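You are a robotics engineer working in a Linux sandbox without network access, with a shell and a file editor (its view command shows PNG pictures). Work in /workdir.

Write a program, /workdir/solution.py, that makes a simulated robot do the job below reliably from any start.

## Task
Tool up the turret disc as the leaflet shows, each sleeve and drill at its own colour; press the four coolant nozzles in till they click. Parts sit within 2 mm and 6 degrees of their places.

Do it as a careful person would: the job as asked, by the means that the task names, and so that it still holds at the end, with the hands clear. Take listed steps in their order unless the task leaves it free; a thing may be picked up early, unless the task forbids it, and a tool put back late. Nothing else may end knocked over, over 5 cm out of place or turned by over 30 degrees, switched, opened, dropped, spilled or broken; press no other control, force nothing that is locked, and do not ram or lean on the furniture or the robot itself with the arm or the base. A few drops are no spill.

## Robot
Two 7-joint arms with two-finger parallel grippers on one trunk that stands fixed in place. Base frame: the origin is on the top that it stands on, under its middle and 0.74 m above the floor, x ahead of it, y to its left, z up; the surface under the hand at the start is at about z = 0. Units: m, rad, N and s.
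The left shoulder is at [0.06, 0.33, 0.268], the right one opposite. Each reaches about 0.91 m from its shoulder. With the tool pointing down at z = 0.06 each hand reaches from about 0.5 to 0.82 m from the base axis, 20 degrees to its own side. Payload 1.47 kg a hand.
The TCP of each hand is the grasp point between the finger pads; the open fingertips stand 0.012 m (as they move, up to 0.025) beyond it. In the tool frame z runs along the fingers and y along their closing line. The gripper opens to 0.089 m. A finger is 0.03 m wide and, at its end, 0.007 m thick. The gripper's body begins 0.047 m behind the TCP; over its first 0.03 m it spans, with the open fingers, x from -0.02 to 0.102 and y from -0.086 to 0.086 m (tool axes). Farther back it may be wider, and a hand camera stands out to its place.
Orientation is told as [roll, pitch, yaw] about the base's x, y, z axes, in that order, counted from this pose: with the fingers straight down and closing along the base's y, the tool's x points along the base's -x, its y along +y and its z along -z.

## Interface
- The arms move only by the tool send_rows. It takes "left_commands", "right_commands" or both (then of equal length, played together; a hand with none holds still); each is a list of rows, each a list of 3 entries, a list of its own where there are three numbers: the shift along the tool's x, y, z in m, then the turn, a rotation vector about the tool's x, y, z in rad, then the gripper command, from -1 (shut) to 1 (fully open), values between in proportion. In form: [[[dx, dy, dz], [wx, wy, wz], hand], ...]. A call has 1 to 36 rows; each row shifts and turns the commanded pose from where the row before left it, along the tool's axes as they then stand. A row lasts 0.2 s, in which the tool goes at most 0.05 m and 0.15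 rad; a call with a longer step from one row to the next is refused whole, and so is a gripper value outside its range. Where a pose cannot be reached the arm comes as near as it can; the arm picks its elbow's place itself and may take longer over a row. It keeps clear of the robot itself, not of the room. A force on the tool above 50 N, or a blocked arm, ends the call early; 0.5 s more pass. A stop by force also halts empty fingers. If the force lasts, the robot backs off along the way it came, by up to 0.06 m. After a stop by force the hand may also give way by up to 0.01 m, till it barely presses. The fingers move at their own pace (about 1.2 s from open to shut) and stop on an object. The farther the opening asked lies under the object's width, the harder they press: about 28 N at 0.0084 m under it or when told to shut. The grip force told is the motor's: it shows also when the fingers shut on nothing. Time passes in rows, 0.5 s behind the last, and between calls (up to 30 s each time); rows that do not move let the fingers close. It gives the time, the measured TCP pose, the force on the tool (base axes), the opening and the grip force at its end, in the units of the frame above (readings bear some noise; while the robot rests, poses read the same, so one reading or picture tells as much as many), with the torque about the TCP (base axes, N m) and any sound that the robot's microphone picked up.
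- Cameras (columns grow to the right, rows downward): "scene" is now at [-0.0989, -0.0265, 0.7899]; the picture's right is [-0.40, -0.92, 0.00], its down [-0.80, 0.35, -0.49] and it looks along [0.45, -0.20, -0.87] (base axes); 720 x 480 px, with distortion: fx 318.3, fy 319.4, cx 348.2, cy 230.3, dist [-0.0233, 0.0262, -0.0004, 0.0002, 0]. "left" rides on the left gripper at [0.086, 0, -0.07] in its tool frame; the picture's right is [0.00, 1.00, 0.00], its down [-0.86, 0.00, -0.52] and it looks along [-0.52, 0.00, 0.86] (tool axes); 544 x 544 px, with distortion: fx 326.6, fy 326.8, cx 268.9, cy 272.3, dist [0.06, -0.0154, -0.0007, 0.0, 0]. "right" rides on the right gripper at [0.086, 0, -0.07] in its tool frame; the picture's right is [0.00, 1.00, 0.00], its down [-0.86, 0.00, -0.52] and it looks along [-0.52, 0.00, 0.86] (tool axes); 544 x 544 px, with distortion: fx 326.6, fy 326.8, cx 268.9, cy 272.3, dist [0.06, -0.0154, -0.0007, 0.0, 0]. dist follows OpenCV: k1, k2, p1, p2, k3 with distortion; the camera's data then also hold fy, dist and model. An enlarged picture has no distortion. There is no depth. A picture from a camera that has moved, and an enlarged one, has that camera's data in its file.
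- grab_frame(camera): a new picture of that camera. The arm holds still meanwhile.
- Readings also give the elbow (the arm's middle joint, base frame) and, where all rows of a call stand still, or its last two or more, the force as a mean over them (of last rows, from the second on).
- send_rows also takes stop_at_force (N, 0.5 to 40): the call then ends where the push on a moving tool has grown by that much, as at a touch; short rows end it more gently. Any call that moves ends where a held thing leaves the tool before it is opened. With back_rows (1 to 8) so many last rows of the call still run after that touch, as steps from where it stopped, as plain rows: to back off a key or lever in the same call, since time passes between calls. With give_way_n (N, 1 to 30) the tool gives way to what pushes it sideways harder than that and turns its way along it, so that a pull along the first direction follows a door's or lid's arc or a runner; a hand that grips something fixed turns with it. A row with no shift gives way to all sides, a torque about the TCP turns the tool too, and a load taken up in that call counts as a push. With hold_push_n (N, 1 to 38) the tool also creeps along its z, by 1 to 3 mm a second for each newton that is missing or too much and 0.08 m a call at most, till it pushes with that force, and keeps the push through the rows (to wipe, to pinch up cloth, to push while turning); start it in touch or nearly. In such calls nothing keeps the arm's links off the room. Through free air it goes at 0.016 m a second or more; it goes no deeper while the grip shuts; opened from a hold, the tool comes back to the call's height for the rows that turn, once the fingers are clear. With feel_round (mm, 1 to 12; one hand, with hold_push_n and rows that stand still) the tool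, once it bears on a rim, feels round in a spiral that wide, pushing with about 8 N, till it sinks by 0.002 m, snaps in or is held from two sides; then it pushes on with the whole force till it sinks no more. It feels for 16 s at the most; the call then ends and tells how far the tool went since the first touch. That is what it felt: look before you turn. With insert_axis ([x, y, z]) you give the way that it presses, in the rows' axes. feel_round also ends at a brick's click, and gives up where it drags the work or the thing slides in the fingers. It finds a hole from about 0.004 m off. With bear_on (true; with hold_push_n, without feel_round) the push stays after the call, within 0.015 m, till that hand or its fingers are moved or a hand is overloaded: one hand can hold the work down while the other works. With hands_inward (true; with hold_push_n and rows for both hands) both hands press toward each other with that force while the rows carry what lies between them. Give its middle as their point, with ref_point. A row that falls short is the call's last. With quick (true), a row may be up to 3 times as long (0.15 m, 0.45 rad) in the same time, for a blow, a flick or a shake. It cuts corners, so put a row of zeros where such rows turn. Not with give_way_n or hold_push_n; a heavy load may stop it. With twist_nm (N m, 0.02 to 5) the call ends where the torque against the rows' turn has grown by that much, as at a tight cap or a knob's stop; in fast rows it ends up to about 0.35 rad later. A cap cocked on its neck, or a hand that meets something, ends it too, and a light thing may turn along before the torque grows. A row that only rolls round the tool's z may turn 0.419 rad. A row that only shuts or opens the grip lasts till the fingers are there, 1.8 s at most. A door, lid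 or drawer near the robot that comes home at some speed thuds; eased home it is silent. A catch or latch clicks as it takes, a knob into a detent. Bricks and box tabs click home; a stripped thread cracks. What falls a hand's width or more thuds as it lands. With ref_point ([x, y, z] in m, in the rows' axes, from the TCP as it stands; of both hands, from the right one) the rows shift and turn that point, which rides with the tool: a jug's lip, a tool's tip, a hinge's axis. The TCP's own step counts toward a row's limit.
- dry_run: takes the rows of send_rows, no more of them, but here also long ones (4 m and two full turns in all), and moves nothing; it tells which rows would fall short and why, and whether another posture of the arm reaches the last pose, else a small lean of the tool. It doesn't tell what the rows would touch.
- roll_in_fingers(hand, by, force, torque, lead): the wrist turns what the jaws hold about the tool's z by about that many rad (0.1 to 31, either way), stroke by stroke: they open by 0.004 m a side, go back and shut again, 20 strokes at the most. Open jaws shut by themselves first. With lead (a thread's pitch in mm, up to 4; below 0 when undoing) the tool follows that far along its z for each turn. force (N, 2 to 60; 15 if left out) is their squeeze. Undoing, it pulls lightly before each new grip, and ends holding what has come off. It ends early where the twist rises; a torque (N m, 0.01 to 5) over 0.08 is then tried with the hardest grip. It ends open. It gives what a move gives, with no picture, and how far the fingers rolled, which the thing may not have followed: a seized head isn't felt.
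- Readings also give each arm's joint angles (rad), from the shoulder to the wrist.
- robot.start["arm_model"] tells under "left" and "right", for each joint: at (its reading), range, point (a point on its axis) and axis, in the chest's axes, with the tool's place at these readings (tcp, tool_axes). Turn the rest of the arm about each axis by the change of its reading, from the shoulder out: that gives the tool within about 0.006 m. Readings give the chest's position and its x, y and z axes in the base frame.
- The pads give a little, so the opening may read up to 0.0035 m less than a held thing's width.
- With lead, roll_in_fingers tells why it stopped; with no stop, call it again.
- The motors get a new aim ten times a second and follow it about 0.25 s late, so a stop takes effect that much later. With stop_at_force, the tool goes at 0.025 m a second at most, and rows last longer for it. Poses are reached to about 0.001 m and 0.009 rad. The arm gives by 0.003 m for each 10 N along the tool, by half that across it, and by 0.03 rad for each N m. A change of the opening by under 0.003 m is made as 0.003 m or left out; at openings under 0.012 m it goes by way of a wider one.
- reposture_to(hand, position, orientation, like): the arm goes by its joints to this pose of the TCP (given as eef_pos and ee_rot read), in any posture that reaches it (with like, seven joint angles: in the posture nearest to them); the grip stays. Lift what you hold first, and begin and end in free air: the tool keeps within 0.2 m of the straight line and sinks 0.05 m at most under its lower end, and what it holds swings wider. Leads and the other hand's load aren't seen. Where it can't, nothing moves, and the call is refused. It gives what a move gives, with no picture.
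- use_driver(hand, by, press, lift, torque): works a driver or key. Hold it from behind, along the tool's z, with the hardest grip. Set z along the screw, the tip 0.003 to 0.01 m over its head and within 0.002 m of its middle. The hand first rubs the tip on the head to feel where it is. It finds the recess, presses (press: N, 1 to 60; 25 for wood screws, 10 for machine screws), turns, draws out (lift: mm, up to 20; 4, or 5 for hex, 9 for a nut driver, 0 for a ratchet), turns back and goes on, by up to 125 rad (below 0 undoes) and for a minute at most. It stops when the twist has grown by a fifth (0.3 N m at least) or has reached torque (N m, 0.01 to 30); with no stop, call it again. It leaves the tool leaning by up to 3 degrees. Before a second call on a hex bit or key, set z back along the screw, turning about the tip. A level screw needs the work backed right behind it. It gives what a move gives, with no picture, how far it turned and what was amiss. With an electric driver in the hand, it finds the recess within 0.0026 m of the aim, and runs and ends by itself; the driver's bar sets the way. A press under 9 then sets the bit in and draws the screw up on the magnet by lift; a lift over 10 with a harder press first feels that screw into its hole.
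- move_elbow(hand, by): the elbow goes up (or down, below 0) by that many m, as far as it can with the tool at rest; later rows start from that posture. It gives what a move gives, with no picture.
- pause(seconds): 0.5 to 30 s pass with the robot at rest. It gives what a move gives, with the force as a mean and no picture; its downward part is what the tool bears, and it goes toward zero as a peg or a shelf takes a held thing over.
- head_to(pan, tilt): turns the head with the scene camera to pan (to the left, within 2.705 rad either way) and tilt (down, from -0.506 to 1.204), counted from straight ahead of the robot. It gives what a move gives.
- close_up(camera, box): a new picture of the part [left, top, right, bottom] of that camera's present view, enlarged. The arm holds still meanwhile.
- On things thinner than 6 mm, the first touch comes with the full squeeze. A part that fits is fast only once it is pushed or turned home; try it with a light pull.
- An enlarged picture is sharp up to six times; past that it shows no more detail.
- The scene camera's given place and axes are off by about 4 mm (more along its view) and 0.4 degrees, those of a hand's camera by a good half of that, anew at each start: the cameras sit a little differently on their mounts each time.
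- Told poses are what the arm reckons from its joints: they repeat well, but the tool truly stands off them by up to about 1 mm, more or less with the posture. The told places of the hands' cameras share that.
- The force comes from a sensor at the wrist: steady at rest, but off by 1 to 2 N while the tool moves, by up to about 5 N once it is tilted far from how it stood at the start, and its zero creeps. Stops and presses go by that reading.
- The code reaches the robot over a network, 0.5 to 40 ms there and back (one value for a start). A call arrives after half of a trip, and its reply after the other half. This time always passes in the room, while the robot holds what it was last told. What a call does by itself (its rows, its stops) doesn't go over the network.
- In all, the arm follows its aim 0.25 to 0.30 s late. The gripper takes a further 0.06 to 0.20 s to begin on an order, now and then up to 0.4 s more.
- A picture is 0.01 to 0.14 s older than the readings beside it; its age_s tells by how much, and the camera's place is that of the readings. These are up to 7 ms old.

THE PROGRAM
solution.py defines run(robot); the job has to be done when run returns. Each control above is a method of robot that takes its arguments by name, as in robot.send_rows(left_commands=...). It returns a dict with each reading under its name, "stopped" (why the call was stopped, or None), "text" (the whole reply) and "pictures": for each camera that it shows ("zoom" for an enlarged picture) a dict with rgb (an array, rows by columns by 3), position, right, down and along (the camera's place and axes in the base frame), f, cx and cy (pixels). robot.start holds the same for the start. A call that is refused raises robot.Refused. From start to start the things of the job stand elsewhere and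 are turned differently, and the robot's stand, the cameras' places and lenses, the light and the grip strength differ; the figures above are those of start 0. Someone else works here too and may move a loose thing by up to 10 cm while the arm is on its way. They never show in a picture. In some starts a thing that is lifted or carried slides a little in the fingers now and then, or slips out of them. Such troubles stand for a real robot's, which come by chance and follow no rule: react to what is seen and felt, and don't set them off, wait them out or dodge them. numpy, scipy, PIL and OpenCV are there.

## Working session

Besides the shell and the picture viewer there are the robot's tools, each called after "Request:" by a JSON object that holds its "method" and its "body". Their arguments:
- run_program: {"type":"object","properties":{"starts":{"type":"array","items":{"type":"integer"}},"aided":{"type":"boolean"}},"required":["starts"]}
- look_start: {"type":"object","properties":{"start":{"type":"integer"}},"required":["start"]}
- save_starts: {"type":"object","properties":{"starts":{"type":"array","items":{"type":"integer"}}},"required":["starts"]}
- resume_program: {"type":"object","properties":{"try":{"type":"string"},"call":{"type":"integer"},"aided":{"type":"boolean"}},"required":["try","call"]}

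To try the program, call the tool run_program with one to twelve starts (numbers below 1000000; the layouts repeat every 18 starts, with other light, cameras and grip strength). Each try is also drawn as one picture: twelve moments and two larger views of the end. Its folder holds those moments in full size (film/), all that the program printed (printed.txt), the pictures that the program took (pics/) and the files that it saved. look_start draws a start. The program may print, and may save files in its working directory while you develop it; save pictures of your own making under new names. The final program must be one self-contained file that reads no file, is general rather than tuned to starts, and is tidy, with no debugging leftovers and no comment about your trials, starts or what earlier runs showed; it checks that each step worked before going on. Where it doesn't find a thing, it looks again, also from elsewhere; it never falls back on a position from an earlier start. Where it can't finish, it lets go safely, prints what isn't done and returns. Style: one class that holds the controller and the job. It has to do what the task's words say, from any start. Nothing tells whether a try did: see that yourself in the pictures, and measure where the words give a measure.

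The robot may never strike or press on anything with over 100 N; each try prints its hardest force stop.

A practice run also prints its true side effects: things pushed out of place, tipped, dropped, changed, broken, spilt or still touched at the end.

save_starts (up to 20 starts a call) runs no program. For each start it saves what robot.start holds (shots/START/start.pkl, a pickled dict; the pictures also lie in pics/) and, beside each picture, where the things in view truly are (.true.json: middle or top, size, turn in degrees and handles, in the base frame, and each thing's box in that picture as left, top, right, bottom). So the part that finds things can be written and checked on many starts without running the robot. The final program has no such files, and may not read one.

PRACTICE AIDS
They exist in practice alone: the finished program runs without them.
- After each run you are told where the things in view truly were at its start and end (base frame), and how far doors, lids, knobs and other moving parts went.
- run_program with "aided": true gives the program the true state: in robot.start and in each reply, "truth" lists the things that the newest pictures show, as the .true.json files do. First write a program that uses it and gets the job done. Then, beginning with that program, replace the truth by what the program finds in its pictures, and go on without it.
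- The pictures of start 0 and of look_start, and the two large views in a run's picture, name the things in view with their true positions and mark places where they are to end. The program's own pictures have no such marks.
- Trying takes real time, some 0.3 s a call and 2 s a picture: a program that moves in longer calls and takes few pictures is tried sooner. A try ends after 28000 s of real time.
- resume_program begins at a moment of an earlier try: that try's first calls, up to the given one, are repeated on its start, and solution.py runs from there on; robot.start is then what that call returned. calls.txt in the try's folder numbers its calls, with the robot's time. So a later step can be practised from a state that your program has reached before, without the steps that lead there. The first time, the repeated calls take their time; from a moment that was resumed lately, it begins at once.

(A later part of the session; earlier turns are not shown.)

```bash
cd /workdir && sed -n 830,1210p job.py
```

```text
                and self.try_travel(goal))

    def inspect(self, fixture):
        """Measures a fixture from nearby, best seen across its length; gives whether that worked.

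        A rack that was measured before, or that is not seen at once, may have been moved, so
        it is first looked for by its colours.
        """
        top = upright(z=fixture.shape.top)
        across, bearing = yaw_of(fixture.pose), self.polar(fixture.pose)[0]
        doubtful = fixture.inspected
        for yaw in sorted((across + turn for turn in np.arange(8) * PI / 4),
                          key=lambda yaw: 3 * abs(np.sin(yaw - across)) - np.cos(yaw - bearing)):
            if not self.view_from(moved(fixture.pose, top[:3, 3]), 0.32, yaw):
                continue
            if doubtful and fixture.name in RACKS:
                likeness, pose = self.spot_fixture(self.look(), fixture.name, fixture.pose)
                change = step_of(inverse(fixture.pose) @ pose)
                self.note("respot", fixture.name, round(likeness, 2), np.round(change, 3))
                if likeness > 0.45 and (np.hypot(*change[:2]) > 0.015 or abs(change[5]) > 0.12):
                    self.relocate(fixture, pose)
            half_x, half_y = np.add(fixture.shape.half, 0.025)
            view = self.look(moved(fixture.pose @ top, level(rectangle(-half_x, half_x, -half_y, half_y), 0)))
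            if self.measure(view, fixture, top, 0.02) and self.tell_colours(view, fixture):
                fixture.inspected = True
                return True
            doubtful = True
        return False

    def examine(self, fixture, hands=None):
        for hand in hands or self.hands():
            self.use(hand)
            if self.inspect(fixture):
                return
        raise Trouble(f"the {fixture.name} could not be measured")

    def tell_colours(self, view, fixture):
        kind = {"rack": "sleeve", "block": "drill"}.get(fixture.name)
        if not kind or fixture.inspected:
            return True
        parts = [part for part in self.group(fixture) if part.name.endswith(kind)]
        features = colour_features(view.rgb)
        bright = features[features[..., 0] > np.percentile(features[..., 0], 70)]
        grey = np.median(bright[:, 1:], axis=0)
        misfit = []
        for part in parts:
            spots = level(polygon(0.013, 12), FLANGE)
            if kind == "drill":
                toward = moved(inverse(part.pose), view.eye[:3, 3])[:2]
                spots = np.array([(*toward * 0.0065 / np.linalg.norm(toward), z) for z in (0.042, 0.043, 0.044)])
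            tint = np.median(sample(features, project(view, moved(part.pose, spots))), axis=0)[1:] - grey
            wanted = np.array([colour_features(PAINT[colour])[1:] for colour in DRILLS])
            misfit.append(np.abs(wrapped(np.arctan2(*wanted.T) - np.arctan2(*tint))))
        order = linear_sum_assignment(misfit)[1]
        self.note("colours", np.round(misfit, 2).tolist())
        if np.array(misfit)[range(len(parts)), order].max() > 0.6:
            return False
        for part, index in zip(parts, order):
            part.name = f"{list(DRILLS)[index]} {kind}"
            part.shape = self.shapes[part.name]
        return True

    def calibrate(self):
        """Finds how the camera sits on the hand, from views of the disc with the wrist turned."""
        disc = self.fixtures["disc"]
        top = upright(z=HUB_TOP)
        if not self.inspect(disc):
            raise Trouble("the disc could not be measured")
        marks = level(np.vstack([polygon(0.09, 8), polygon(0.045, 4)]), HUB_TOP)
        centre = self.polar(disc.pose)
        records = []
        for height, twist, tilt in ((0.30, 0.6, 0.3), (0.19, 0.6, 0), (0.19, 2.3, 0), (0.19, 4.0, 0), (0.19, 5.7, 0),
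                                    (0.30, 5.7, 0), (0.30, 4.0, 0.3), (0.30, 2.3, 0)):
            goal = self.from_polar((centre[0], min(centre[1], 0.6), height, twist, tilt, 0))
            if self.clearance([goal], self.outline(self.width())) < 0.02 or not self.try_travel(goal):
                continue
            view = self.look(self.around(disc.pose @ top, 0.11))
            things = self.group(disc)
            before = [thing.pose for thing in things]
            if self.fit([view], things, disc.pose @ top, (0.008, 0.008, 0, 0, 0, 0.03), [0.01] * 3 + [0.03] * 3) > 0.4:
                shown = marks[self.unhidden(view, moved(disc.pose, marks))]
                records.append((view, shown, project(view, moved(disc.pose, shown))))
            for thing, pose in zip(things, before):
                thing.pose = pose
        if len(records) < 3:
            raise Trouble("the camera could not be calibrated")
        mount = self.mount[self.hand]
        doubt = np.array([0.002] * 3 + [0.005] * 3 + [0.02, 0.02, 0.0006, 0.002, 0.002, 0.1])

        def misfit(x):
            errors = [x / doubt]
            for view, shown, uv in records:
                view.eye = view.tool @ mount @ nudge(x[:6])
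                errors.append((project(view, moved(pose @ nudge(x[6:]), shown)) - uv).ravel() / view.f / 0.002)
            return np.concatenate(errors)

        pose = upright(*disc.pose[:2, 3], 0, yaw_of(disc.pose))
        result = least_squares(misfit, np.zeros(12), x_scale=doubt)
        self.note("calibrated", len(records), np.round(result.x * 1000, 2), np.round(result.fun[12:].std(), 3))
        self.mount[self.hand] = mount @ nudge(result.x[:6])
        self.relocate(disc, pose @ nudge(result.x[6:] * (1, 1, 1, 0, 0, 1)))
        self.calibrated.add(self.hand)

    # ------------------------------------------------------------ finding a part that fell

    def templates(self, shape, pitch):
        """A part's edges from all sides: its turn before the camera, and rows of direction, row and column."""
        view = Record(eye=frame((0, 0, 2), DOWN), f=0.3 / pitch, centre=np.full(2, 200.0), rgb=np.zeros((400, 400)),
                      tool=upright(z=3), opening=0)
        blind = Record(shape=shape, pose=None)
        step = min(2.2 * pitch / np.linalg.norm(shape.edges[:, :3] - shape.middle, axis=1).max(), 0.25)
        for polar in np.arange(0.1, PI, 0.22):
            for azimuth in np.linspace(0, 2 * PI, int(26 * np.sin(polar)) + 1 if shape.keyed else 1, endpoint=False):
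                turn = Rotation.from_euler("zy", [azimuth, polar])
                blind.pose = view.eye @ frame((0, 0, 0.3), turn.as_matrix()) @ frame(-shape.middle)
                uv, normal, _ = self.linearise(view, self.edges_in(view, [blind], [blind]), blind.pose)
                angles = np.arctan2(normal[:, 1], normal[:, 0])
                _, keep = np.unique(np.round(np.c_[uv / 2.5, angles % PI / 0.8]), axis=0, return_index=True)
                for roll in np.arange(0, 2 * PI, step):
                    points = (uv[keep] - view.centre) @ (1, 1j) * np.exp(1j * roll)
                    pixels = np.round(np.c_[(angles[keep] + roll) * 8 / PI, points.imag, points.real]).astype(int)
                    yield polar, Rotation.from_euler("z", roll) * turn, pixels

    def guesses(self, view, part, point):
        """Poses near a point at which the part's edges match the view, the best few for each way it may lean."""
        pitch = 0.001 if part.shape.width < 0.02 else 0.002
        size, margin = int(0.12 / pitch), 36
        reach = (np.arange(size + 2 * margin) - margin - size // 2) * pitch
        grid = np.stack(np.meshgrid(reach, reach, [0.0]), -1)[:, :, 0]
        eye = view.eye[:3, 3]
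        unknown = np.ones(view.rgb.shape[:2], np.float32)
        for other in self.parts:
            for solid in other.shape.solids if other.pose is not None else ():
                uv = np.clip(project(view, moved(other.pose, solid)), -5000, 5000)
                cv2.fillConvexPoly(unknown, cv2.convexHull(uv.round().astype(np.int32)), 0)
        axes = Rotation.align_vectors([point - eye], [view.eye[:3, 2]])[0].as_matrix() @ view.eye[:3, :3]
        planes = [frame(eye + axes[:, 2] * (z - eye[2]) / axes[2, 2], axes) for z in point[2] + np.array([-0.03, 0, 0.035])]
        smooth = cv2.GaussianBlur(view.image, (0, 0), 1.2 * view.f * pitch)
        maps = np.zeros((8, len(planes), *grid.shape[:2]), np.uint16)
        for depth, plane in enumerate(planes):
            uv = project(view, moved(plane, grid))
            products = contrast(sample(smooth, uv), 1.0) * sample(unknown, uv)
            for way, angle in enumerate(np.arange(8) * PI / 8):
                edges = cv2.dilate(edginess(products, np.array([np.cos(angle), np.sin(angle)])), np.ones((3, 3)))
                maps[way, depth] = 200 * cv2.GaussianBlur(edges, (0, 0), 0.8)
        matches = {}
        for polar, turn, pixels in self.templates(part.shape, pitch):
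            score = sum(maps[way % 8, :, y:y + size, x:x + size] for way, y, x in pixels + (0, margin, margin))
            depth, y, x = np.unravel_index(score.argmax(), score.shape)
            centre = moved(planes[depth], grid[y + margin, x + margin])
            matches.setdefault(polar, []).append(((score.max() / 200 - 0.3 * len(pixels)) / len(pixels) ** 0.5, centre, turn))
        poses = []
        for group in matches.values():
            kept = []
            for score, centre, turn in sorted(group, key=lambda match: -match[0]):
                if score < 0.5 or len(kept) == 3:
                    break
                if all(np.linalg.norm(centre - c) > 0.04 or (turn * t.inv()).magnitude() > 0.5 for c, t in kept):
                    kept.append((centre, turn))
                    aside = Rotation.align_vectors([centre - eye], [axes[:, 2]])[0].as_matrix()
                    poses.append(frame(centre, aside @ axes @ turn.as_matrix()) @ frame(-part.shape.middle))
        return poses

    def settle(self, views, part, pose):
        """Fits a loose part from a guess made in the first view; gives the evidence, the agreement and the pose."""
        part.pose, shape = pose, part.shape
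        along = Rotation.align_vectors([moved(pose, shape.middle) - views[0].eye[:3, 3]], [(0, 0, 1)])[0].as_matrix()
        for seen, span in ((views[:1], (0.002, 0.002, 0.02, 0.15, 0.15, 0.1)), (views, (0.001, 0.001, 0.03, 0.1, 0.1, 0))):
            agree = self.fit(seen, [part], frame(moved(part.pose, shape.middle), along), span, (0.003, 0.003, 0.03, 0.2, 0.2, 0.2))
            if agree < 0.3:
                break
        shown = sum(len(self.edges_in(view, [part])) for view in views) / len(views) / len(shape.edges)
        body = shape.corners[shape.corners[:, 2] >= shape.sunk - shape.stem]
        rests = (self.clearance([part.pose], body, [part]) > -0.004
                 and self.clearance([part.pose], shape.corners, [part]) < 0.004)
        pose, part.pose = part.pose, None
        return (agree - 0.35) * shown * rests, agree, pose

    def views_of(self, point, half, turn):
        """Enlarged pictures of a place from two sides, as far as the hand can have them."""
        views = []
        for yaw in self.polar(frame(point))[0] + turn + np.array([2, 6, 1, 5, 3, 7, 0, 4]) * PI / 4:
            if (len(views) < 2 and all(abs(wrapped(yaw - yaw_of(view.tool))) > 1.3 for view in views)
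                    and self.view_from(point, 0.3, yaw)):
                views.append(self.look(self.around(frame(point), half)))
        return views

    def spot_part(self, part, place):
        """The part's pose if it lies near that place and new views bear that out."""
        over_disc = np.linalg.norm(place - self.fixtures["disc"].pose[:2, 3]) < 0.12
        point = np.r_[place, 0.11 if over_disc else 0.05]
        views = self.views_of(point, 0.115, 0)
        if len(views) < 2:
            return None
        found = [self.settle(views, part, pose) for pose in (part.last, part.home.pose @ part.slot)]
        found += [self.settle(order, part, pose)
                  for order in (views, views[::-1]) for pose in self.guesses(order[0], part, point)]
        evidence, agree, pose = max(found, key=lambda match: match[0])
        self.note("spotted", part.name, np.round(point, 3), round(evidence, 2), round(agree, 2), np.round(step_of(pose), 3))
        if evidence < 0.08:
            return None
        middle = pose @ frame(part.shape.middle)
        views = self.views_of(middle[:3, 3], 0.07, PI / 4)
        if len(views) < 2:
            return None
        turns = [(0, 0, 0), (PI, 0, 0), *0.25 * np.eye(3)[:2], *-0.25 * np.eye(3)[:2]]
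        turns += [(0, 0, turn) for turn in np.arange(1, 8) * PI / 4 if part.shape.keyed]
        found = [self.settle(views, part, middle @ nudge([0, 0, 0, *turn]) @ frame(-part.shape.middle))
                 for turn in turns]
        evidence, agree, pose = max(found, key=lambda match: match[0])
        self.note("confirmed", round(evidence, 2), round(agree, 2), np.round(step_of(pose), 3), round(pose[2, 2], 2))
        return pose if evidence > 0.12 and agree > 0.55 else None

    def search(self, part):
        """Looks for a part, first where it was last known and in its slot, then farther and farther round."""
        self.opening[self.hand] = OPEN
        for fixture in self.fixtures.values():
            if fixture.name in RACKS and np.linalg.norm(fixture.pose[:2, 3] - part.last[:2, 3]) < 0.2:
                self.examine(fixture)
        shifts = [0.085 * np.array(shift) for shift in itertools.product(range(-3, 4), repeat=2)]
        places = [part.last[:2, 3] + shift for shift in sorted(shifts, key=np.linalg.norm)[:37]]
        slot = part.home.pose @ part.slot
        if np.linalg.norm(slot[:2, 3] - places[0]) > 0.03:
            places.insert(1, slot[:2, 3])
        for hand in self.hands():
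            self.use(hand)
            for place in places:
                part.pose = self.spot_part(part, place)
                if part.pose is not None:
                    if not part.shape.keyed:
                        part.pose = part.pose @ upright(yaw=np.arctan2(part.pose[2, 1], part.pose[2, 0]))
                    miss = inverse(slot) @ part.pose
                    if self.stands_in(part, slot) and miss[2, 3] < 0.004:
                        part.on, part.pose = part.home, slot @ upright(yaw=yaw_of(miss))
                    return
        raise Lost(f"the {part.name} is nowhere to be seen")

    @staticmethod
    def stands_in(part, seat):
        miss = inverse(seat) @ part.pose
        return np.hypot(*miss[:2, 3]) < 0.0025 and miss[2, 2] > 0.995 and miss[2, 3] < part.shape.sunk - 0.001

    def lose_track(self, part):
        """Notes that a part has to be looked for before the work on it goes on."""
        part.last = self.tool() @ self.in_hand if part is self.held else part.pose
        part.pose = part.on = self.held = None

    # ------------------------------------------------------------ planning a move

    @staticmethod
    def jaw_gap(part):
        return part.shape.width + (0.007 if part.name in BIT_ENDS else 0.012)

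    @staticmethod
    def hover_height(part):
        """How far from its grasp the hand stands to look at a part, and how far it lifts it."""
        return max(0.06, part.shape.sunk + part.shape.hold + 0.012)

    @staticmethod
    def pad_height(part, grasp):
        """How low the fingertips reach on a part."""
        tip = fingertip(part.shape.width)
        return moved(grasp, [(x, 0, z) for x in (-0.015, 0.015) for z in (tip, tip - 0.04)])[:, 2].min()

    def shortfall(self, part, grasp):
        """How far over its seat a part has to be let go, so that the fingertips stay clear."""
        return max(part.shape.sunk - part.shape.stem + 0.0015 - self.pad_height(part, grasp), 0)

    def grasps(self, part):
        """Groups of grasps, the handiest group first: the tool's pose in the part's frame, and its drawback."""
        shape = part.shape
        turns = (0, PI) if part.name in BIT_ENDS else np.arange(12) * PI / 6
        if part is self.held:
            yield [(inverse(self.in_hand), 0)]
        elif part.pose[2, 2] > 0.98:
            for tilts in ((0,), (0.1, -0.1), (0.2, -0.2), (0.4, -0.4)):
                group = []
                for turn, tilt in itertools.product(turns, tilts):
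                    axes = tool_axes(turn, tilt)
                    tips = np.array([0, 0, shape.tips + 0.015 * abs(np.sin(tilt))])
                    group.append((frame(tips - axes[:, 2] * fingertip(shape.width), axes),
                                  0.3 * abs(np.sin(turn)) * shape.keyed))
                yield group
        else:
            yield list(self.slanted_grasps(part, turns))

    def slanted_grasps(self, part, turns):
        """Grasps from all round on a part that leans or lies, with any bit of the pads."""
        shape = part.shape
        heights = np.arange(shape.tips + shape.hold / 2, shape.sunk - shape.stem + 0.012, -0.02)
        for turn, tilt in itertools.product(turns, np.radians(np.arange(-180, 180, 12))):
            axes = tool_axes(turn, tilt)
            closing, pointing = part.pose[2, :3] @ axes[:, 1:]
            if pointing > -0.3 or abs(closing) > (0.8 if part.name in BIT_ENDS else 0.3):
                continue
            for height, across, deep in itertools.product(heights if len(heights) else [shape.tips + shape.hold / 2],
                                                          (0, 0.006, -0.006, 0.011, -0.011), (0.004, 0.008, 0.014)):
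                grasp = frame((0, 0, height) - axes @ (across, 0, fingertip(shape.width) - deep), axes)
                on_base = part.name == "boring holder" and self.pad_height(part, grasp) < BORE_FLOOR + 0.0015
                if not on_base and moved(inverse(grasp), shape.corners)[:, 2].min() > -0.04:
                    yield grasp, 0.005 / min(0.015 - abs(across), deep)

    def strain(self, pose, hand):
        """How ill a pose suits the arm; infinite where it cannot be had."""
        _, distance, _, twist = self.polar(pose, hand)[:4]
        wrist = np.linalg.norm((moved(pose, (0, 0, -0.2)) - self.shoulder[hand])[:2])
        stretches = [self.stretch(other, hand) for other in (pose, raised(pose, 0.07), backed(pose, 0.07))]
        if max(stretches) > 0.646 or min(stretches) < 0.136 or wrist < 0.15 or abs(twist - PI) > PI - 0.15:
            return np.inf
        return (max(max(stretches) - 0.62, 0) * 60 + max(0.16 - min(stretches), 0) * 60 + max(0.2 - wrist, 0) * 30
                + max(abs(twist - PI) - 2.4, 0) + max(0.24 - distance, 0) * 15 * max(np.cos(twist), 0)
                + 3 * (1 + pose[2, 2]) ** 2)

    def awkwardness(self, pose, hand, part, points):
        """The strain of a pose at which the hand takes or leaves a part, and its want of room."""
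        strain = self.strain(pose, hand)
        room = self.clearance([pose], points, [part]) if strain < np.inf else 0
        if room < 0.001:
            return np.inf
        ways = [raised] if pose[2, 2] < -0.999 else [raised, backed]
        above = self.clearance([way(pose, length) for way in ways for length in (0.015, 0.045, 0.08)], points, [part])
        return np.inf if above < 0.001 else strain + 0.002 / room + 0.003 / above

    def options(self, part, fixture, places, hand):
        """Ways for a hand to take the part to one of these places on a fixture, the best first: (grasp, place)."""
        points = np.vstack([self.outline(self.jaw_gap(part)), self.outline(part.shape.width)])
        twist_now = self.polar(self.aim[hand], hand)[3]
        for group in self.grasps(part):
            takes = {}
            for grasp, drawback in group:
                short = self.shortfall(part, grasp) * (fixture is not self.table)
                key = tuple(grasp[:3, :3].round(2).ravel())
                cost = drawback + 50 * short
                allowed = part.shape.sunk + 0.01 if fixture is part.home else 0.002
                if short > allowed or cost >= takes.get(key, [np.inf])[0]:
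                    continue
                if part is not self.held:
                    take = part.pose @ grasp
                    failed = any(np.abs(step_of(inverse(take) @ other) / (1, 1, 1, 20, 20, 20)).max() < 0.004
                                 for other in part.failed)
                    cost += np.inf if failed else self.awkwardness(take, hand, part, points)
                if cost < takes.get(key, [np.inf])[0]:
                    takes[key] = cost, grasp, short
            found, puts = [], {}
            for (cost, grasp, short), place in itertools.product(takes.values(), places):
                put = raised(fixture.pose @ place @ grasp, short)
                key = tuple((put.round(3) + 0.0).ravel())
                if key not in puts:
                    puts[key] = self.awkwardness(put, hand, part, points)
                twist = self.polar(part.pose @ grasp, hand)[3]
                swing = abs(twist - self.polar(put, hand)[3]) + abs(twist - twist_now)
                if puts[key] < np.inf:
                    found.append((cost + puts[key] + 0.05 * swing, grasp, raised(place, short * (fixture is part.home))))
            found.sort(key=lambda option: option[0])
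            yield from [option[1:] for option in found[:10]]

    def passable(self, part, grasp, seat):
        """Whether the working hand can go all the way with that grasp."""
        hover, put = self.hover_height(part), seat @ grasp
        poses, start = [], self.polar_now()
        if part is not self.held:
            take = part.pose @ grasp
            poses = next(self.routes(start, self.polar(backed(take, hover)), self.outline(self.jaw_gap(part))), None)
            if not poses:
                return False
            poses, start = poses + [take, raised(take, hover)], self.polar(raised(take, hover))
        keep = range(max(len(poses) - 3, 0), len(poses))
        carried = self.outline(part.shape.width, part, inverse(grasp))
        back = next(self.routes(start, self.polar(raised(put, hover)), carried, [part]), None)
        return bool(back) and self.in_reach(poses + back + [put], [*keep, len(poses) + len(back) - 1])

    def goals(self, part, local):
        """Where the part may go next, the nearest to its place on the disc first: (fixture, places on it)."""
        shape, turns = part.shape, [upright(yaw=turn) for turn in np.arange(12) * PI / 6]
        body = shape.points[shape.points[:, 2] >= shape.sunk - shape.stem] + (0, 0, 0.004)
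        goals = [(self.fixtures["disc"], [local] if shape.keyed else [local @ turn for turn in turns]),
                 (part.home, [part.slot @ turn for turn in turns
                              if self.clearance([part.home.pose @ part.slot @ turn], body, [part]) > 0.003])]
        for spot in self.free_spots[:3]:
            spins = turns[:1] if part.name in BIT_ENDS else turns[::3] if shape.keyed else turns[::6]
            lying = [frame(spot) @ turn @ nudge([0, 0, 0, 0, -PI / 2, 0]) @ frame((0, 0, -shape.top / 2)) @ spin
```

```bash
cd /workdir && sed -n 1210,1570p job.py; cat dev.py
```

```text
            lying = [frame(spot) @ turn @ nudge([0, 0, 0, 0, -PI / 2, 0]) @ frame((0, 0, -shape.top / 2)) @ spin
                     for turn in turns for spin in spins]
            goals.append((self.table, [raised(pose, -moved(pose, shape.corners)[:, 2].min()) for pose in lying]))
        return goals

    def leads_on(self, part, pose, goal):
        """Whether a hand could take the part from that pose to the goal."""
        before = part.pose, self.held
        part.pose, self.held = pose, None
        found = any(next(self.options(part, *goal, hand), None) for hand in self.hands())
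        part.pose, self.held = before
        return found

    def plan(self, part, local):
        """The next move of a part: straight to the disc, else by way of its slot, else by way of the table."""
        goals = self.goals(part, local)
        if part is self.held:
            order = [1, 0, *range(2, len(goals))]
        else:
            order = range(0 if part.pose[2, 2] > 0.98 else 1, len(goals))
        for stage in order:
            fixture, places = goals[stage]
            for hand in [self.hand] if self.held else self.hands():
                for grasp, place in self.options(part, fixture, places, hand):
                    rest = fixture.pose @ (part.slot @ upright(yaw=yaw_of(inverse(part.slot) @ place))
                                           if fixture is part.home else place)
                    if stage and not self.leads_on(part, rest, goals[min(stage - 1, 1)]):
                        continue
                    self.use(hand)
                    if self.passable(part, grasp, fixture.pose @ place):
                        self.note("=====", part.name, hand, "to", fixture.name, np.round(self.polar(part.pose @ grasp), 2),
                                  np.round(self.polar(fixture.pose @ place @ grasp), 2), round(self.shortfall(part, grasp), 4))
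                        return grasp, fixture, place
        if part.failed:
            part.failed.clear()
            raise Trouble(f"every grasp of the {part.name} has been tried")
        raise Lost(f"neither hand can move the {part.name}")

    # ------------------------------------------------------------ handling a part

    def check_pose(self, part):
        """Measures a part anew from where the hand is about to take it; gives whether it is there."""
        shape = part.shape
        view = self.look(self.around(part.pose, 0.055, 0, shape.top))
        if not part.on:
            return self.fit_or_keep(view, [part], frame(moved(part.pose, shape.middle)), (0.002, 0.002, 0, 0, 0, 0.03),
                                    (0.002, 0.002, 0.0002, 0.01, 0.01, 0.03), 0.4)
        turn = 0.1 if shape.keyed else 1e-6
        return (self.measure(view, part.on, inverse(part.on.pose) @ part.pose)
                and self.fit_or_keep(view, [part], part.pose, (0.001, 0.001, 0, 0, 0, turn),
                                     (0.0005, 0.0005, 1e-5, 1e-4, 1e-4, turn), 0.3))

    def pick(self, part, grasp):
        shape, hover = part.shape, self.hover_height(part)
        part.failed.append(part.pose @ grasp)
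        self.opening[self.hand] = self.jaw_gap(part)
        self.travel(backed(part.pose @ grasp, hover))
        if not self.check_pose(part):
            part.failed.pop()
            self.lose_track(part)
            raise Trouble(f"the {part.name} is not where it was")
        take = part.pose @ grasp
        near = backed(take, fingertip(shape.width) - moved(inverse(grasp), shape.corners)[:, 2].min() + 0.004)
        self.shift_to(near)
        stopped = self.send(self.straight(near, take, 0.005) + [take], stop_at_force=8)
        self.note("down", stopped, self.force(), np.round(step_of(inverse(take) @ self.tool()) * 1000, 2))
        if not stopped:
            self.in_hand = inverse(self.tool()) @ part.pose
            self.in_hand[1, 3] = 0
            self.set_opening(0)
            self.note("shut", self.width(), self.force(), np.round(step_of(inverse(take) @ self.tool()) * 1000, 2))
        if stopped or abs(self.width() - shape.width) > 0.005:
            self.set_opening(self.jaw_gap(part))
            self.lose_track(part)
            self.shift_to(near)
            raise Trouble(f"the fingers did not get hold of the {part.name}")
        part.failed.pop()
        self.held, part.on = part, None
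        self.follow(self.straight(take, raised(take, 0.04), 0.008) + [raised(take, hover)])

    def measure_held(self, thorough=False):
        """Measures how the part sits in the fingers, where it may have slid and swung; gives whether it was seen."""
        part, shape = self.held, self.held.shape
        slack = self.slack(part, self.in_hand)
        expected = part.pose = self.tool() @ self.in_hand
        view = self.look(self.around(expected, shape.width / 2 + 0.012, -shape.stem - slack, shape.top))
        pivot = view.tool @ upright(z=fingertip(shape.width) - 0.005)
        turn = 0.05 if part.name == "boring holder" else 0.003
        best, pose = 0.0, expected
        for swing in (0, 0.12, -0.12, 0.24, -0.24, 0.36, -0.36, 0.48, -0.48, 0.6, -0.6):
            span = (0.006, 0, 0.003, 0, 0.07, 0) if swing else (0.002, 0, 0.0025, 0, 0.05, 0)
            for slide in (0, *np.arange(0.004, slack, 0.004), -0.004):
                part.pose = pivot @ nudge([0, 0, 0, 0, swing, 0]) @ inverse(pivot) @ raised(expected, -slide)
                agree = self.fit([view], [part], pivot, span, (span[0] / 2, 0.0005, 0.003, 0.002, span[4] / 2, turn))
                agree -= 0.05 * (slide != 0) + 0.05 * (swing != 0)
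                if agree > best:
                    best, pose = agree, part.pose
                if best > 0.7:
                    break
            if best > (0.7 if thorough or swing else 0.5):
                break
        part.pose = pose if best > 0.35 else expected
        self.note("held", round(best, 2), np.round(step_of(inverse(expected) @ part.pose) * 1000, 1))
        self.in_hand = inverse(view.tool) @ part.pose
        return best > 0.35

    def lower(self, goal, rim, force):
        """Lowers the tool toward a pose till it bears on something, slowly at the rim's height and at the end."""
        heights, height = [], self.aim[self.hand][2, 3] - goal[2, 3]
        while height > -0.004:
            height -= 0.002 if height < 0.008 or -0.002 < height - rim < 0.007 else 0.005
            heights.append(height)
        stopped = self.send([raised(goal, height) for height in heights], stop_at_force=force)
        self.note("lower", str(stopped)[:20], self.force(), np.round(step_of(inverse(goal) @ self.tool()) * 1000, 2))
        self.check_hold(stopped)

    def press(self, most, enough, wiggle=0.0):
        """Presses down from a touch, in steps, till there is enough or the most force gets it no farther.

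        Under load the arm gives outward as well as upward, so the aim also leans inward and
        yields to the side force that is left.  A wiggle about the upright eases a tight fit.
        """
        work = self.in_hand if self.held else np.eye(4)
        start, zero = (self.tool() @ work)[:3, 3], self.force()
        axes = (self.aim[self.hand] @ work)[:3, :3]
        bearing = self.polar(self.tool())[0]
        lean, side = np.array([-0.4 * np.cos(bearing), -0.4 * np.sin(bearing), -1]), np.zeros(2)
        here, push, stalls = start, np.zeros(3), 0
        for step in range(30):
            height = here[2]
            depth = self.tool()[2, 3] - self.aim[self.hand][2, 3] + np.clip(0.0006 * (most - push[2]), -0.002, 0.0022)
            twisted = upright(yaw=wiggle * (-1) ** step)[:3, :3] @ axes
            goal = frame(np.r_[start[:2] + side, height] + lean * depth, twisted) @ inverse(work)
            stopped = self.send([goal, goal], loaded=True)
            self.check_hold(stopped)
            here, push = (self.tool() @ work)[:3, 3], self.force() - zero
            side += 0.00015 * push[:2] + 0.3 * (start - here)[:2]
            stalls = stalls + 1 if push[2] > most - 2 and height - here[2] < 0.0002 else 0
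            self.note("press", np.round((here - start) * 1000, 1), np.round(push, 1), self.clicked)
            if stopped or enough(push[2]) or stalls > (3 if wiggle else 0):
                break
        relaxed = frame(here, axes) @ inverse(work)
        self.send(self.straight(self.aim[self.hand], relaxed, 0.006) + [relaxed])

    def check_hold(self, stopped):
        part = self.held
        if part and ("left the tool" in str(stopped) or self.width() < part.shape.width - 0.005):
            self.lose_track(part)
            raise Trouble(f"the {part.name} slipped out of the fingers")

    def push_home(self, part, seat):
        """Presses a part that stands in its hole with the fingertips; a nozzle till it clicks."""
        opening = 0.022 if part.name == "boring holder" else 0
        axes = tool_axes(yaw_of(self.aim[self.hand]), 0)
        home = frame(moved(seat, (0, 0, part.shape.top + fingertip(opening))), axes)
        proud = max(part.pose[2, 3] - seat[2, 3], 0)
        self.opening[self.hand] = self.width()
        self.shift_to(raised(home, proud + 0.01))
        self.set_opening(opening)
        self.lower(home, proud, 3)
        self.press(42, lambda push: (self.clicked or part.name != "nozzle") and push > 12
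                   and self.tool()[2, 3] < home[2, 3] + 0.001)
        self.note("pushed", self.clicked, np.round(step_of(inverse(home) @ self.tool()) * 1000, 2))
        proud = self.tool()[2, 3] - home[2, 3]
        self.shift_to(raised(home, max(proud, 0) + 0.01))
        return proud < 0.0013 and (self.clicked or part.name != "nozzle")

    def insert(self, seat, snaps):
        """Lowers the held part into its seat as far as the grip can push it; gives how proud it stands."""
        part = self.held
        goal = seat @ inverse(self.in_hand)

        def proud():
            return self.tool()[2, 3] - goal[2, 3]

        def enough(push):
            if snaps:
                return self.clicked or proud() < -0.0008
            return proud() < 0.0008 or push < 2 and proud() < touch - 0.003

        for _ in range(4):
            self.lower(goal, part.shape.sunk, 6)
            touch = proud()
            if touch > 0.0008:
                self.press(18 if snaps else 14, enough, 0 if part.shape.keyed else 0.07)
            if snaps or not 0.0008 < proud() < touch - 0.003:
                break
        if proud() > 0.001 or snaps and not self.clicked:
            self.measure_held()
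        part.pose = self.tool() @ self.in_hand
        return part.pose[2, 3] - seat[2, 3]

    def goes_in(self, fixture, local, attempt):
        """Measures the seat and the held part from over it, and sets the part in; gives whether that worked."""
        part, shape = self.held, self.held.shape
        part.pose = self.tool() @ self.in_hand
        view = self.look(self.around(raised(fixture.pose @ local, shape.sunk - shape.stem), 0.065))
        if not self.measure(view, fixture, local):
            self.examine(fixture, [self.hand])
            raise Trouble(f"the {fixture.name} is not where it was")
        self.measure_held(thorough=attempt > 0)
        on_disc, grasp = fixture is not part.home, inverse(self.in_hand)
        seat = fixture.pose @ local
        if not on_disc:
            seat[2, 3] = (fixture.pose @ part.slot)[2, 3] + self.shortfall(part, grasp)
        if self.awkwardness(raised(seat @ grasp, 0.003), self.hand, part, self.outline(shape.width)) == np.inf:
            raise Trouble(f"the {part.name} has moved too far in the fingers")
        self.shift_to(raised(seat @ grasp, shape.sunk + 0.012))
        proud = self.insert(seat, on_disc and part.name == "nozzle")
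        self.note("proud", round(proud * 1000, 1))
        if proud < (0.003 if shape.keyed or not on_disc else shape.sunk - (0.0025 if attempt < 2 else 0.001)):
            return True
        self.shift_to(raised(seat @ inverse(self.in_hand), self.hover_height(part)), 0.01)
        return False

    def put(self, fixture, local):
        """Carries the held part to a place on a fixture or on the table, lets go there and draws back."""
        part, hover = self.held, self.hover_height(self.held)
        self.clicked = False
        goal = fixture.pose @ local @ inverse(self.in_hand)
        self.travel(raised(goal, hover))
        if fixture is self.table:
            self.lower(goal, 0, 3)
            part.pose = self.tool() @ self.in_hand
        elif not any(self.goes_in(fixture, local, attempt) for attempt in range(3)):
            raise Trouble(f"the {part.name} does not go in")
        self.held, part.on = None, fixture
        self.set_opening(self.jaw_gap(part))
        proud = part.pose[2, 3] - (fixture.pose @ local)[2, 3]
        if fixture.name != "disc":
            self.lose_track(part)
        self.shift_to(raised(self.aim[self.hand], hover - max(proud, 0)), 0.02)

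    def misplacement(self, part, local):
        """Looks at a part on the disc; gives its shift and turn from its place."""
        disc = self.fixtures["disc"]
        view = self.look(self.around(disc.pose @ local, 0.055, 0, part.shape.top))
        self.measure(view, disc, local)
        seat = disc.pose @ local
        part.pose = raised(seat, max(part.pose[2, 3] - seat[2, 3], 0))
        turn = 0.08 if part.shape.keyed else 1e-5
        agree = self.fit([view], [part], part.pose, (0.001, 0.001, 0.003, 0, 0, turn),
                         (0.0005, 0.0005, 0.003, 0.01, 0.01, turn))
        miss = step_of(inverse(seat) @ part.pose)
        self.note("sits", round(agree, 2), np.round(miss * 1000, 1))
        return miss if agree > 0.3 else None

    def finish(self, part, local):
        """From over a part in its hole: presses it home where it needs that, and checks how it sits."""
        disc, viewpoint = self.fixtures["disc"], self.aim[self.hand]
        needs_push = part.name == "nozzle" and not self.clicked or part.pose[2, 3] - (disc.pose @ local)[2, 3] > 0.001
        for _ in range(3):
            felt_home = needs_push and self.push_home(part, disc.pose @ local)
            if felt_home:
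                part.pose = disc.pose @ local
            if needs_push:
                self.opening[self.hand] = self.jaw_gap(part)
                self.shift_to(viewpoint, 0.02)
            miss = self.misplacement(part, local)
            if miss is None or abs(miss[5]) > 0.07:
                break
            needs_push = (needs_push and not felt_home or miss[2] > (0.004 if felt_home else 0.0012)
                          or np.hypot(*miss[3:5]) > 0.06)
            if not needs_push:
                part.pose = disc.pose @ local
                return
        self.lose_track(part)
        raise Trouble(f"the {part.name} does not sit right")

    # ------------------------------------------------------------ the job

    def next_part(self, name):
        """A part of that name which is still in its slot; sleeves and drills are first told by colour."""
        for fixture in self.fixtures.values():
            kinds = [part.name.split()[-1] for part in self.parts if part.on is fixture]
            if name.split()[-1] in kinds and fixture.name in RACKS and not fixture.inspected:
                self.examine(fixture)
        return next(part for part in self.parts if part.name == name and part.on is part.home)

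    def advance(self, part, local):
        """Takes a part one move nearer to its place on the disc; gives whether it sits there now."""
        disc = self.fixtures["disc"]
        if part.pose is None:
            self.search(part)
        grasp, fixture, place = self.plan(part, local)
        seat = disc.pose @ local
        if (fixture is disc and part is not self.held and self.stands_in(part, seat)
                and not (part.shape.keyed and abs(yaw_of(inverse(seat) @ part.pose)) > 0.05)):
            self.opening[self.hand], part.on = self.jaw_gap(part), disc
            self.travel(raised(part.pose @ grasp, self.hover_height(part)))
        else:
            if part is not self.held:
                self.pick(part, grasp)
            self.put(fixture, place)
        if fixture is disc:
            self.finish(part, place)
        return fixture is disc

    def back_off(self):
        """Goes straight up, as far as that can be done, after something went amiss."""
        start = self.aim[self.hand] = self.tool()
        if start[2, 3] < 0.22:
            stopped = self.send(self.straight(start, raised(start, 0.07), 0.01))
            if self.held and "left the tool" in str(stopped):
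                self.lose_track(self.held)
        if self.held:
            self.held.pose = self.tool() @ self.in_hand

    def do_step(self, name, local):
        """Mounts one part, with new tries where something goes amiss."""
        part = None
        for _ in range(MOVES_PER_PART):
            try:
                self.use(self.hand)
                part = part or self.next_part(name)
                if self.advance(part, local):
                    return
            except (Trouble, self.robot.Refused) as trouble:
                print(f"Trying again, as {trouble}.")
                self.note("TROUBLE", trouble)
                self.back_off()
        raise Lost(f"the {name} could not be mounted")

    def let_go(self):
        """Sets down what the hand holds on whatever lies under it."""
        start = self.aim[self.hand]
        self.send(self.straight(start, raised(start, -start[2, 3]), 0.005), stop_at_force=3)
        self.set_opening(self.jaw_gap(self.held))
        self.held = None
        self.back_off()

    def steps(self):
        colours = COLOUR_STATIONS.items()
        return ([("nozzle", station_pose(n, NOZZLE_CIRCLE, HUB_TOP)) for _, n in colours]
                + [(name, station_pose(n)) for name, n in HOLDER_STATIONS.items()]
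                + [("boring holder", station_pose(n)) for _, n in colours]
                + [(colour + " sleeve", station_pose(n, z=DISC_TOP + BORE_TOP)) for colour, n in colours]
                + [(colour + " drill", station_pose(n, z=DISC_TOP + BORE_FLOOR)) for colour, n in colours])

    def run(self):
        try:
            if not self.fixtures:
                self.survey()
            while self.todo:
                self.do_step(*self.todo[0])
                self.todo.pop(0)
        except (Trouble, Lost, self.robot.Refused) as trouble:
            print(f"Stopped, as {trouble}. Not done: {', '.join(name for name, _ in self.todo)}.")
        try:
            if self.held:
                self.let_go()
            self.park()
        except (Trouble, self.robot.Refused) as trouble:
            print(f"The hand could not be taken aside, as {trouble}.")


def run(robot):
    TurretJob(robot).run()


# ================= development wrapper (not part of the final program)
import time as _time, pickle as _pickle, os as _os, traceback as _tb
class DevJob(TurretJob):
    def __init__(self, robot):
        self.logf = open("log.txt", "w"); self.nv = 0; self.t0 = _time.time()
        np.set_printoptions(suppress=True, linewidth=200)
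        super().__init__(robot)
    quiet = False; seen = None
    def note(self, *words):
        if self.quiet: return
        print(f"[{self.readings.get('clock', 0):.0f}s c{getattr(self.robot, 'n', 0)} v{self.nv}]", *words, file=self.logf, flush=True)
    def look(self, points=None):
        view = super().look(points); self.nv += 1; view.n = self.nv; view.k = 0
        if self.seen is not None: self.seen.append(view)
        return view
    def fit(self, views, things, pivot, span, doubt, *a, **k):
        if self.quiet: return super().fit(views, things, pivot, span, doubt)
        view = views[-1]
        allthings = [*self.fixtures.values(), *self.parts]
        state = dict(view={k_: v for k_, v in vars(view).items() if k_ not in ('rgb', 'image')}, things=[(t.name, t.pose) for t in allthings],
                     idx=[next(i for i, t in enumerate(allthings) if t is x) for x in things], pivot=pivot, span=span, doubt=doubt, a=a, k=k)
        r = super().fit(views, things, pivot, span, doubt, *a, **k)
        _os.makedirs("fits", exist_ok=True)
        if view.k == 0: cv2.imwrite(f"fits/{view.n:03d}.jpg", view.rgb[:, :, ::-1].astype(np.uint8), [1, 97])
        state['after'] = [t.pose for t in things]; state['r'] = r
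        _pickle.dump(state, open(f"fits/{view.n:03d}_{view.k}.pkl", "wb")); view.k += 1
        return r
    def check_hold(self, stopped):
        p = self.held
        try: super().check_hold(stopped)
        except Trouble:
            self.note("DROP", p.name, "tool", self.tool()[:3, 3], "home", (p.home.pose @ p.slot)[:3, 3], stopped)
            print("DROP", p.name, np.round(self.tool()[:3, 3] - (p.home.pose @ p.slot)[:3, 3], 3))
            raise
    def settle(self, *a):
        self.quiet = True
        try: return super().settle(*a)
        finally: self.quiet = False
    def spot_part(self, part, place):
        self.seen = []
        pose = super().spot_part(part, place)
        if self.seen:
            part.pose = pose; ims = []
            for v in self.seen:
                im = np.clip(v.rgb[:, :, ::-1] * min(2.0, 170 / np.percentile(v.rgb, 85)), 0, 255).astype(np.uint8)
                for u, w in project(v, self.edges_in(v, [part])[:, :3]) if pose is not None else (): cv2.circle(im, (int(u * 16), int(w * 16)), 14, (255, 0, 255), -1, cv2.LINE_AA, 4)
                ims.append(im)
            cv2.imwrite(f"search_{self.nv:03d}.jpg", np.hstack(ims)); part.pose = None
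        self.seen = None
        return pose
    def do_step(self, *a, **k):
        _os.makedirs("states", exist_ok=True)
        state = {k_: v for k_, v in vars(self).items() if k_ not in ('robot', 'logf', 't0')}
        state['readings'] = {k_: v for k_, v in self.readings.items() if k_ != 'pictures'}
        state['lens'] = {h: {k_: (v if k_ != 'rgb' else v[:, :1]) for k_, v in l.items()} for h, l in self.lens.items()}
        _pickle.dump(state, open(f"states/{self.robot.n:04d}.pkl", "wb"))
        return super().do_step(*a, **k)
class _Count:
    def __init__(self, robot): self.r = robot; self.n = 0; self.start = robot.start; self.Refused = robot.Refused; self.f = open("replies.txt", "w")
    def __getattr__(self, name):
        def call(**k):
            self.n += 1; rep = getattr(self.r, name)(**k)
            extra = [l for l in rep['text'].split('\n') if not l.startswith(('left_', 'right_', 'chest', 'head', 'clock', 'left joints', 'right joints'))]
            h = 'left' if 'left_commands' in k or k.get('hand') == 'left' else 'right'
            if name not in ('close_up',):
                print(self.n, name, h, {a: (len(b) if 'commands' in a else b) for a, b in k.items()}, rep.get('clock'), rep.get(h + '_eef_pos'), rep.get(h + '_ee_rot'), 'F', rep.get(h + '_force'),
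                  'w', rep.get(h + '_gripper_width'), rep.get(h + '_finger_force'), 'j', rep.get(h + '_joint angles'), rep['stopped'], extra, file=self.f, flush=True)
            return rep
        return call
def run(robot):
    if 'arm_model' in robot.start and 'left' in robot.start['pictures']:
        job = DevJob(_Count(robot))
    else:
        path = open('/workdir/RESUME').read().strip(); state = _pickle.load(open(path, 'rb')); state.pop('shapes')
        real = robot.start; robot.start = _pickle.load(open('/workdir/shots/0/start.pkl', 'rb'))
        job = DevJob(_Count(robot)); robot.start = real
        vars(job).update(state); job.robot.n = int(path[-8:-4])
        if 'readings' not in state: job.readings = robot.pause(seconds=0.5); job.robot.n += 1
        for t in [*job.fixtures.values(), *job.parts]: t.shape = job.shapes[t.name]; U, _, W = np.linalg.svd(t.pose[:3, :3]); t.pose = frame(t.pose[:3, 3], U @ W)
    try:
        job.run()
    except Exception:
        job.note(_tb.format_exc()); print(_tb.format_exc()[-200:])
    job.note("real time", _time.time() - job.t0, "cpu", _time.process_time())
```

```bash
cd /workdir && cat smoke.py ed.py lg tail_x.py finder.py; ls runs; ls runs/026_start7 runs/024_start*
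```

```text
"""offline: plays the job against a kinematic stand-in with perfect vision, to catch plain errors in the code"""
import sys, pickle, glob, numpy as np
import job
from job import *
class Fake:
    class Refused(Exception): pass
    def __init__(s):
        s.start=pickle.load(open('shots/0/start.pkl','rb')); s.r=dict(s.start); s.n=0
    def pose(s,h):
        return frame(s.r[h+'_eef_pos'],Rotation.from_euler('xyz',s.r[h+'_ee_rot']).as_matrix()@DOWN)
    def send_rows(s,**k):
        s.n+=1
        for h in HANDS:
            rows=k.get(h+'_commands')
            if not rows: continue
            assert 1<=len(rows)<=36
            p=s.pose(h)
            for d,w,g in rows:
                assert np.linalg.norm(d)<=0.05 and np.linalg.norm(w)<=0.15 and -1<=g<=1,(d,w,g)
                p=p@nudge([*d,*w])
            s.r[h+'_eef_pos']=p[:3,3].tolist(); s.r[h+'_ee_rot']=Rotation.from_matrix(p[:3,:3]@DOWN).as_euler('xyz').tolist()
            w=(g+1)/2*OPEN; s.r[h+'_gripper_width']=max(w,s.job.floor())
            t=s.job.polar(p,h)[3]; j=list(s.r[h+'_joint angles']); j[6]=PI-t if h=='right' else t-PI; s.r[h+'_joint angles']=j
        s.r.update(stopped=None,text='',heard='snap'); return dict(s.r)
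    def dry_run(s,**k): return dict(text='')
    def move_elbow(s,**k): return dict(s.r)
    def close_up(s,camera,box):
        return dict(pictures=dict(zoom=dict(f=326*544/(box[2]-box[0]),cx=(270-box[0])*544/(box[2]-box[0]),cy=(272-box[1])*544/(box[2]-box[0]),rgb=s.start['pictures']['right']['rgb'])))
class S(TurretJob):
    part=None
    def floor(s): return s.part.shape.width if s.part else 0
    def pick(s,part,*a): s.part=part; return super().pick(part,*a)
    def push_home(s,*a): s.part=None; super().push_home(*a); return True
    def fit(s,*a): return 0.9
    def tell_colours(s,*a): return True
    def search(s,part): part.pose=part.home.pose@part.slot@upright(yaw=yaw_of(inverse(part.home.pose@part.slot)@part.last)); part.on=part.home
    def note(s,*w):
        if w[0] in ('=====','TROUBLE') or V: print(*w)
V=False
def make(path):
    f=Fake(); j=S(f); f.job=j
    st=pickle.load(open(path,'rb')); st.pop('shapes')
    for k in ('fixtures','parts','todo','hand','mount','shoulder','calibrated','aim','opening','free_spots'): setattr(j,k,st.get(k,[]))
    for p in j.parts: p.failed=[]; p.last=None
    f.r.update(st['readings']); j.readings=dict(f.r)
    for t in [*j.fixtures.values(),*j.parts]: t.shape=j.shapes[t.name]
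    return j
if __name__=='__main__':
    np.set_printoptions(suppress=True,linewidth=200)
    d=glob.glob(f'runs/{sys.argv[1]}')[0]; fs=sorted(glob.glob(d+'/states/*.pkl'))
    j=make(fs[0]); last=pickle.load(open(fs[-1],'rb'))
    for p,q in zip(j.parts,last['parts']): p.name=q.name; p.shape=j.shapes[p.name]
    j.run(); print('calls',j.robot.n)
"""helper: rep(old,new) edits job.py with exact unique match; fn(name,text) replaces a whole method"""
import re
def rep(a,b,path='job.py'):
    s=open(path).read(); assert s.count(a)==1,(s.count(a),a); open(path,'w').write(s.replace(a,b))
def fn(name,text,path='job.py'):
    s=open(path).read()
    m=re.search(r'^(    @staticmethod\n)?(?(1)    |(    )?)def '+name+r'\(',s,re.M); assert m,name
    ind=4 if m.group(0).startswith(' ') else 0
    body=s.index('\n',s.index('def '+name+'(',m.start()))
    e=re.search(r'\n\n+(?= {0,%d}\S)'%ind,s[body:]); end=body+e.start() if e else len(s)-1
    open(path,'w').write(s[:m.start()]+text.strip('\n')+s[end:])
#!/bin/bash
d=$(ls -d /workdir/runs/${1:-}* | tail -1); echo $d; grep -v "spot\|colours" $d/log.txt | cut -c1-${2:-200}

def _run(self):
    rng = np.random.default_rng(int(abs(self.robot.start['right_eef_pos'][0]) * 1e4))
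    self.park(); self.survey(); self.use("right")
    disc = self.fixtures["disc"]
    for f in ("rack", "block", "gold carrier", "orange carrier"): self.inspect(self.fixtures[f])
    out = []
    for name in ["nozzle", "stopper", rng.choice(["gold holder", "silver holder", "black holder"]), "boring holder", rng.choice(SLEEVES) + " sleeve", rng.choice(SLEEVES) + " drill"]:
        try:
            cands = [p for p in self.parts if p.name == name]; part = cands[rng.integers(len(cands))]
            plan = self.plan(part, disc.pose @ station_pose(5))
            if not plan: continue
            self.pick(part, plan[0])
            here = self.aim[self.hand]
            lift = max(part.shape.stem, 0.026 * ("drill" in name)) + rng.uniform(0.004, 0.025)
            a = rng.uniform(0, 2 * PI); d = rng.uniform(0.002, 0.012)
            goal = upright(d * np.cos(a), d * np.sin(a), lift - self.hover_height(part)) @ here @ nudge([0, 0, 0, *rng.normal(0, 0.07, 2), 0])
            self.shift_to(goal)
            self.held = None; home = part.pose; part.pose = None
            self.set_opening(part.shape.width + 0.015); self.stay(3)
            self.shift_to(here); self.set_opening(OPEN)
            self.note("dropped", name, lift, d)
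            bearing = self.polar(home)[0]
            views = []
            for yaws in ([bearing + PI / 2 + x for x in (0, 0.5, -0.5)], [bearing + 3 * PI / 2 + x for x in (0, 0.5, -0.5)]):
                if self.view_from(home[:3, 3], 0.3, yaws):
                    for half in (0.09, 0.2):
                        v = self.look(self.around(home, half)); del v.image; v.rgb = v.rgb.astype(np.uint8); views.append(v)
            rep = self.robot.grab_frame(camera="right")
            out.append(dict(name=name, home=home, views=views, index=[p is part for p in self.parts].index(True), truth=rep.get("truth"),
                            fixtures={k: f.pose for k, f in self.fixtures.items()}, parts=[(p.name, p.pose) for p in self.parts]))
            _pickle.dump(out, open("drops.pkl", "wb"))
        except Trouble as t:
            self.note("trouble", t); self.held = None
            self.set_opening(OPEN); self.rise()
DevJob.run = _run
from show import *
import time,os
def scene(s, i):
    D = pickle.load(open(f'runs/024_start{s}/drops.pkl', 'rb')); d = D[i]
    j = J(); j.verbose = False; j.columns=[]
    for v in d['views']:
        v.rgb = v.rgb.astype(np.float32); v.image = cv2.GaussianBlur(v.rgb, (0, 0), 0.7) * (120 / max(np.percentile(v.rgb, 75), 20))
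    j.fixtures = {k: Record(name=k, shape=j.shapes[k], pose=p) for k, p in d['fixtures'].items()}
    j.parts = [Record(name=n, shape=j.shapes[n], pose=p, on=None) for n, p in d['parts']]
    return j, d, j.parts[d['index']]
if __name__ == '__main__':
    np.set_printoptions(suppress=True, linewidth=200, precision=3)
    ims = []
    for tag in sys.argv[2:]:
        s, _, ii = tag.partition(':')
        for i in map(int, ii) if ii else range(len(pickle.load(open(f'runs/024_start{s}/drops.pkl', 'rb')))):
            j, d, part = scene(s, i)
            if len(d['views']) < 4: print(s, i, d['name'], 'few views'); continue
            t = time.time(); V = d['views']
            point = np.r_[d['home'][:2, 3], 0.05]
            e, a, part.pose = j.locate([V[0], V[2]], part, point)
            if part.pose is None: print(s,i,d['name'],'none'); continue
            print(s, i, f"{d['name']:14s} evidence {e:.2f} agree {a:.2f}", part.pose[:3, 3] - d['home'][:3, 3], f"axis z {part.pose[2, 2]:.2f} t {time.time() - t:.0f}", flush=True)
            im = draw(j, V[0], [part], 1.0); cv2.putText(im, f"{s}:{i} {e:.2f} {a:.2f}", (5, 28), 0, 1, (0, 255, 255), 2); ims.append(im)
    mont(ims, sys.argv[1], 4, size=340)
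002_start0
003_start0
004_start0
005_start0
006_start1
006_start2
007_start0
008_start0
009_start0
010_start0
011_start0
012_start0
013_start0
014_start0
015_start0
016_start0
017_start0
018_start0
019_start0
020_start0
020_start2
020_start4
020_start5
021_start1
021_start10
021_start11
021_start12
021_start13
021_start2
021_start3
021_start4
021_start6
021_start7
021_start8
021_start9
022_start7
023_start7
024_start0
024_start12
024_start14
024_start16
024_start2
024_start4
024_start6
024_start8
025_start1
025_start10
025_start13
025_start15
025_start17
025_start18
025_start19
025_start20
025_start21
025_start3
025_start5
025_start7
026_start1
026_start10
026_start13
026_start15
026_start17
026_start3
026_start5
026_start7
runs/024_start0:
calls.txt
drops.pkl
film
film.png
fits
log.txt
pics
printed.txt
replies.txt
solution.py

runs/024_start12:
calls.txt
drops.pkl
film
film.png
fits
log.txt
pics
printed.txt
replies.txt
solution.py

runs/024_start14:
calls.txt
drops.pkl
film
film.png
fits
log.txt
pics
printed.txt
replies.txt
solution.py

runs/024_start16:
calls.txt
drops.pkl
film
film.png
fits
log.txt
pics
printed.txt
replies.txt
solution.py

runs/024_start2:
calls.txt
drops.pkl
film
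film.png
fits
log.txt
pics
printed.txt
replies.txt
solution.py

runs/024_start4:
calls.txt
drops.pkl
film
film.png
fits
log.txt
pics
printed.txt
replies.txt
solution.py

runs/024_start6:
calls.txt
drops.pkl
film
film.png
fits
log.txt
pics
printed.txt
replies.txt
solution.py

runs/024_start8:
calls.txt
drops.pkl
film
film.png
fits
log.txt
pics
printed.txt
replies.txt
solution.py

runs/026_start7:
calls.txt
film
film.png
fits
log.txt
pics
printed.txt
replies.txt
solution.py
states
```

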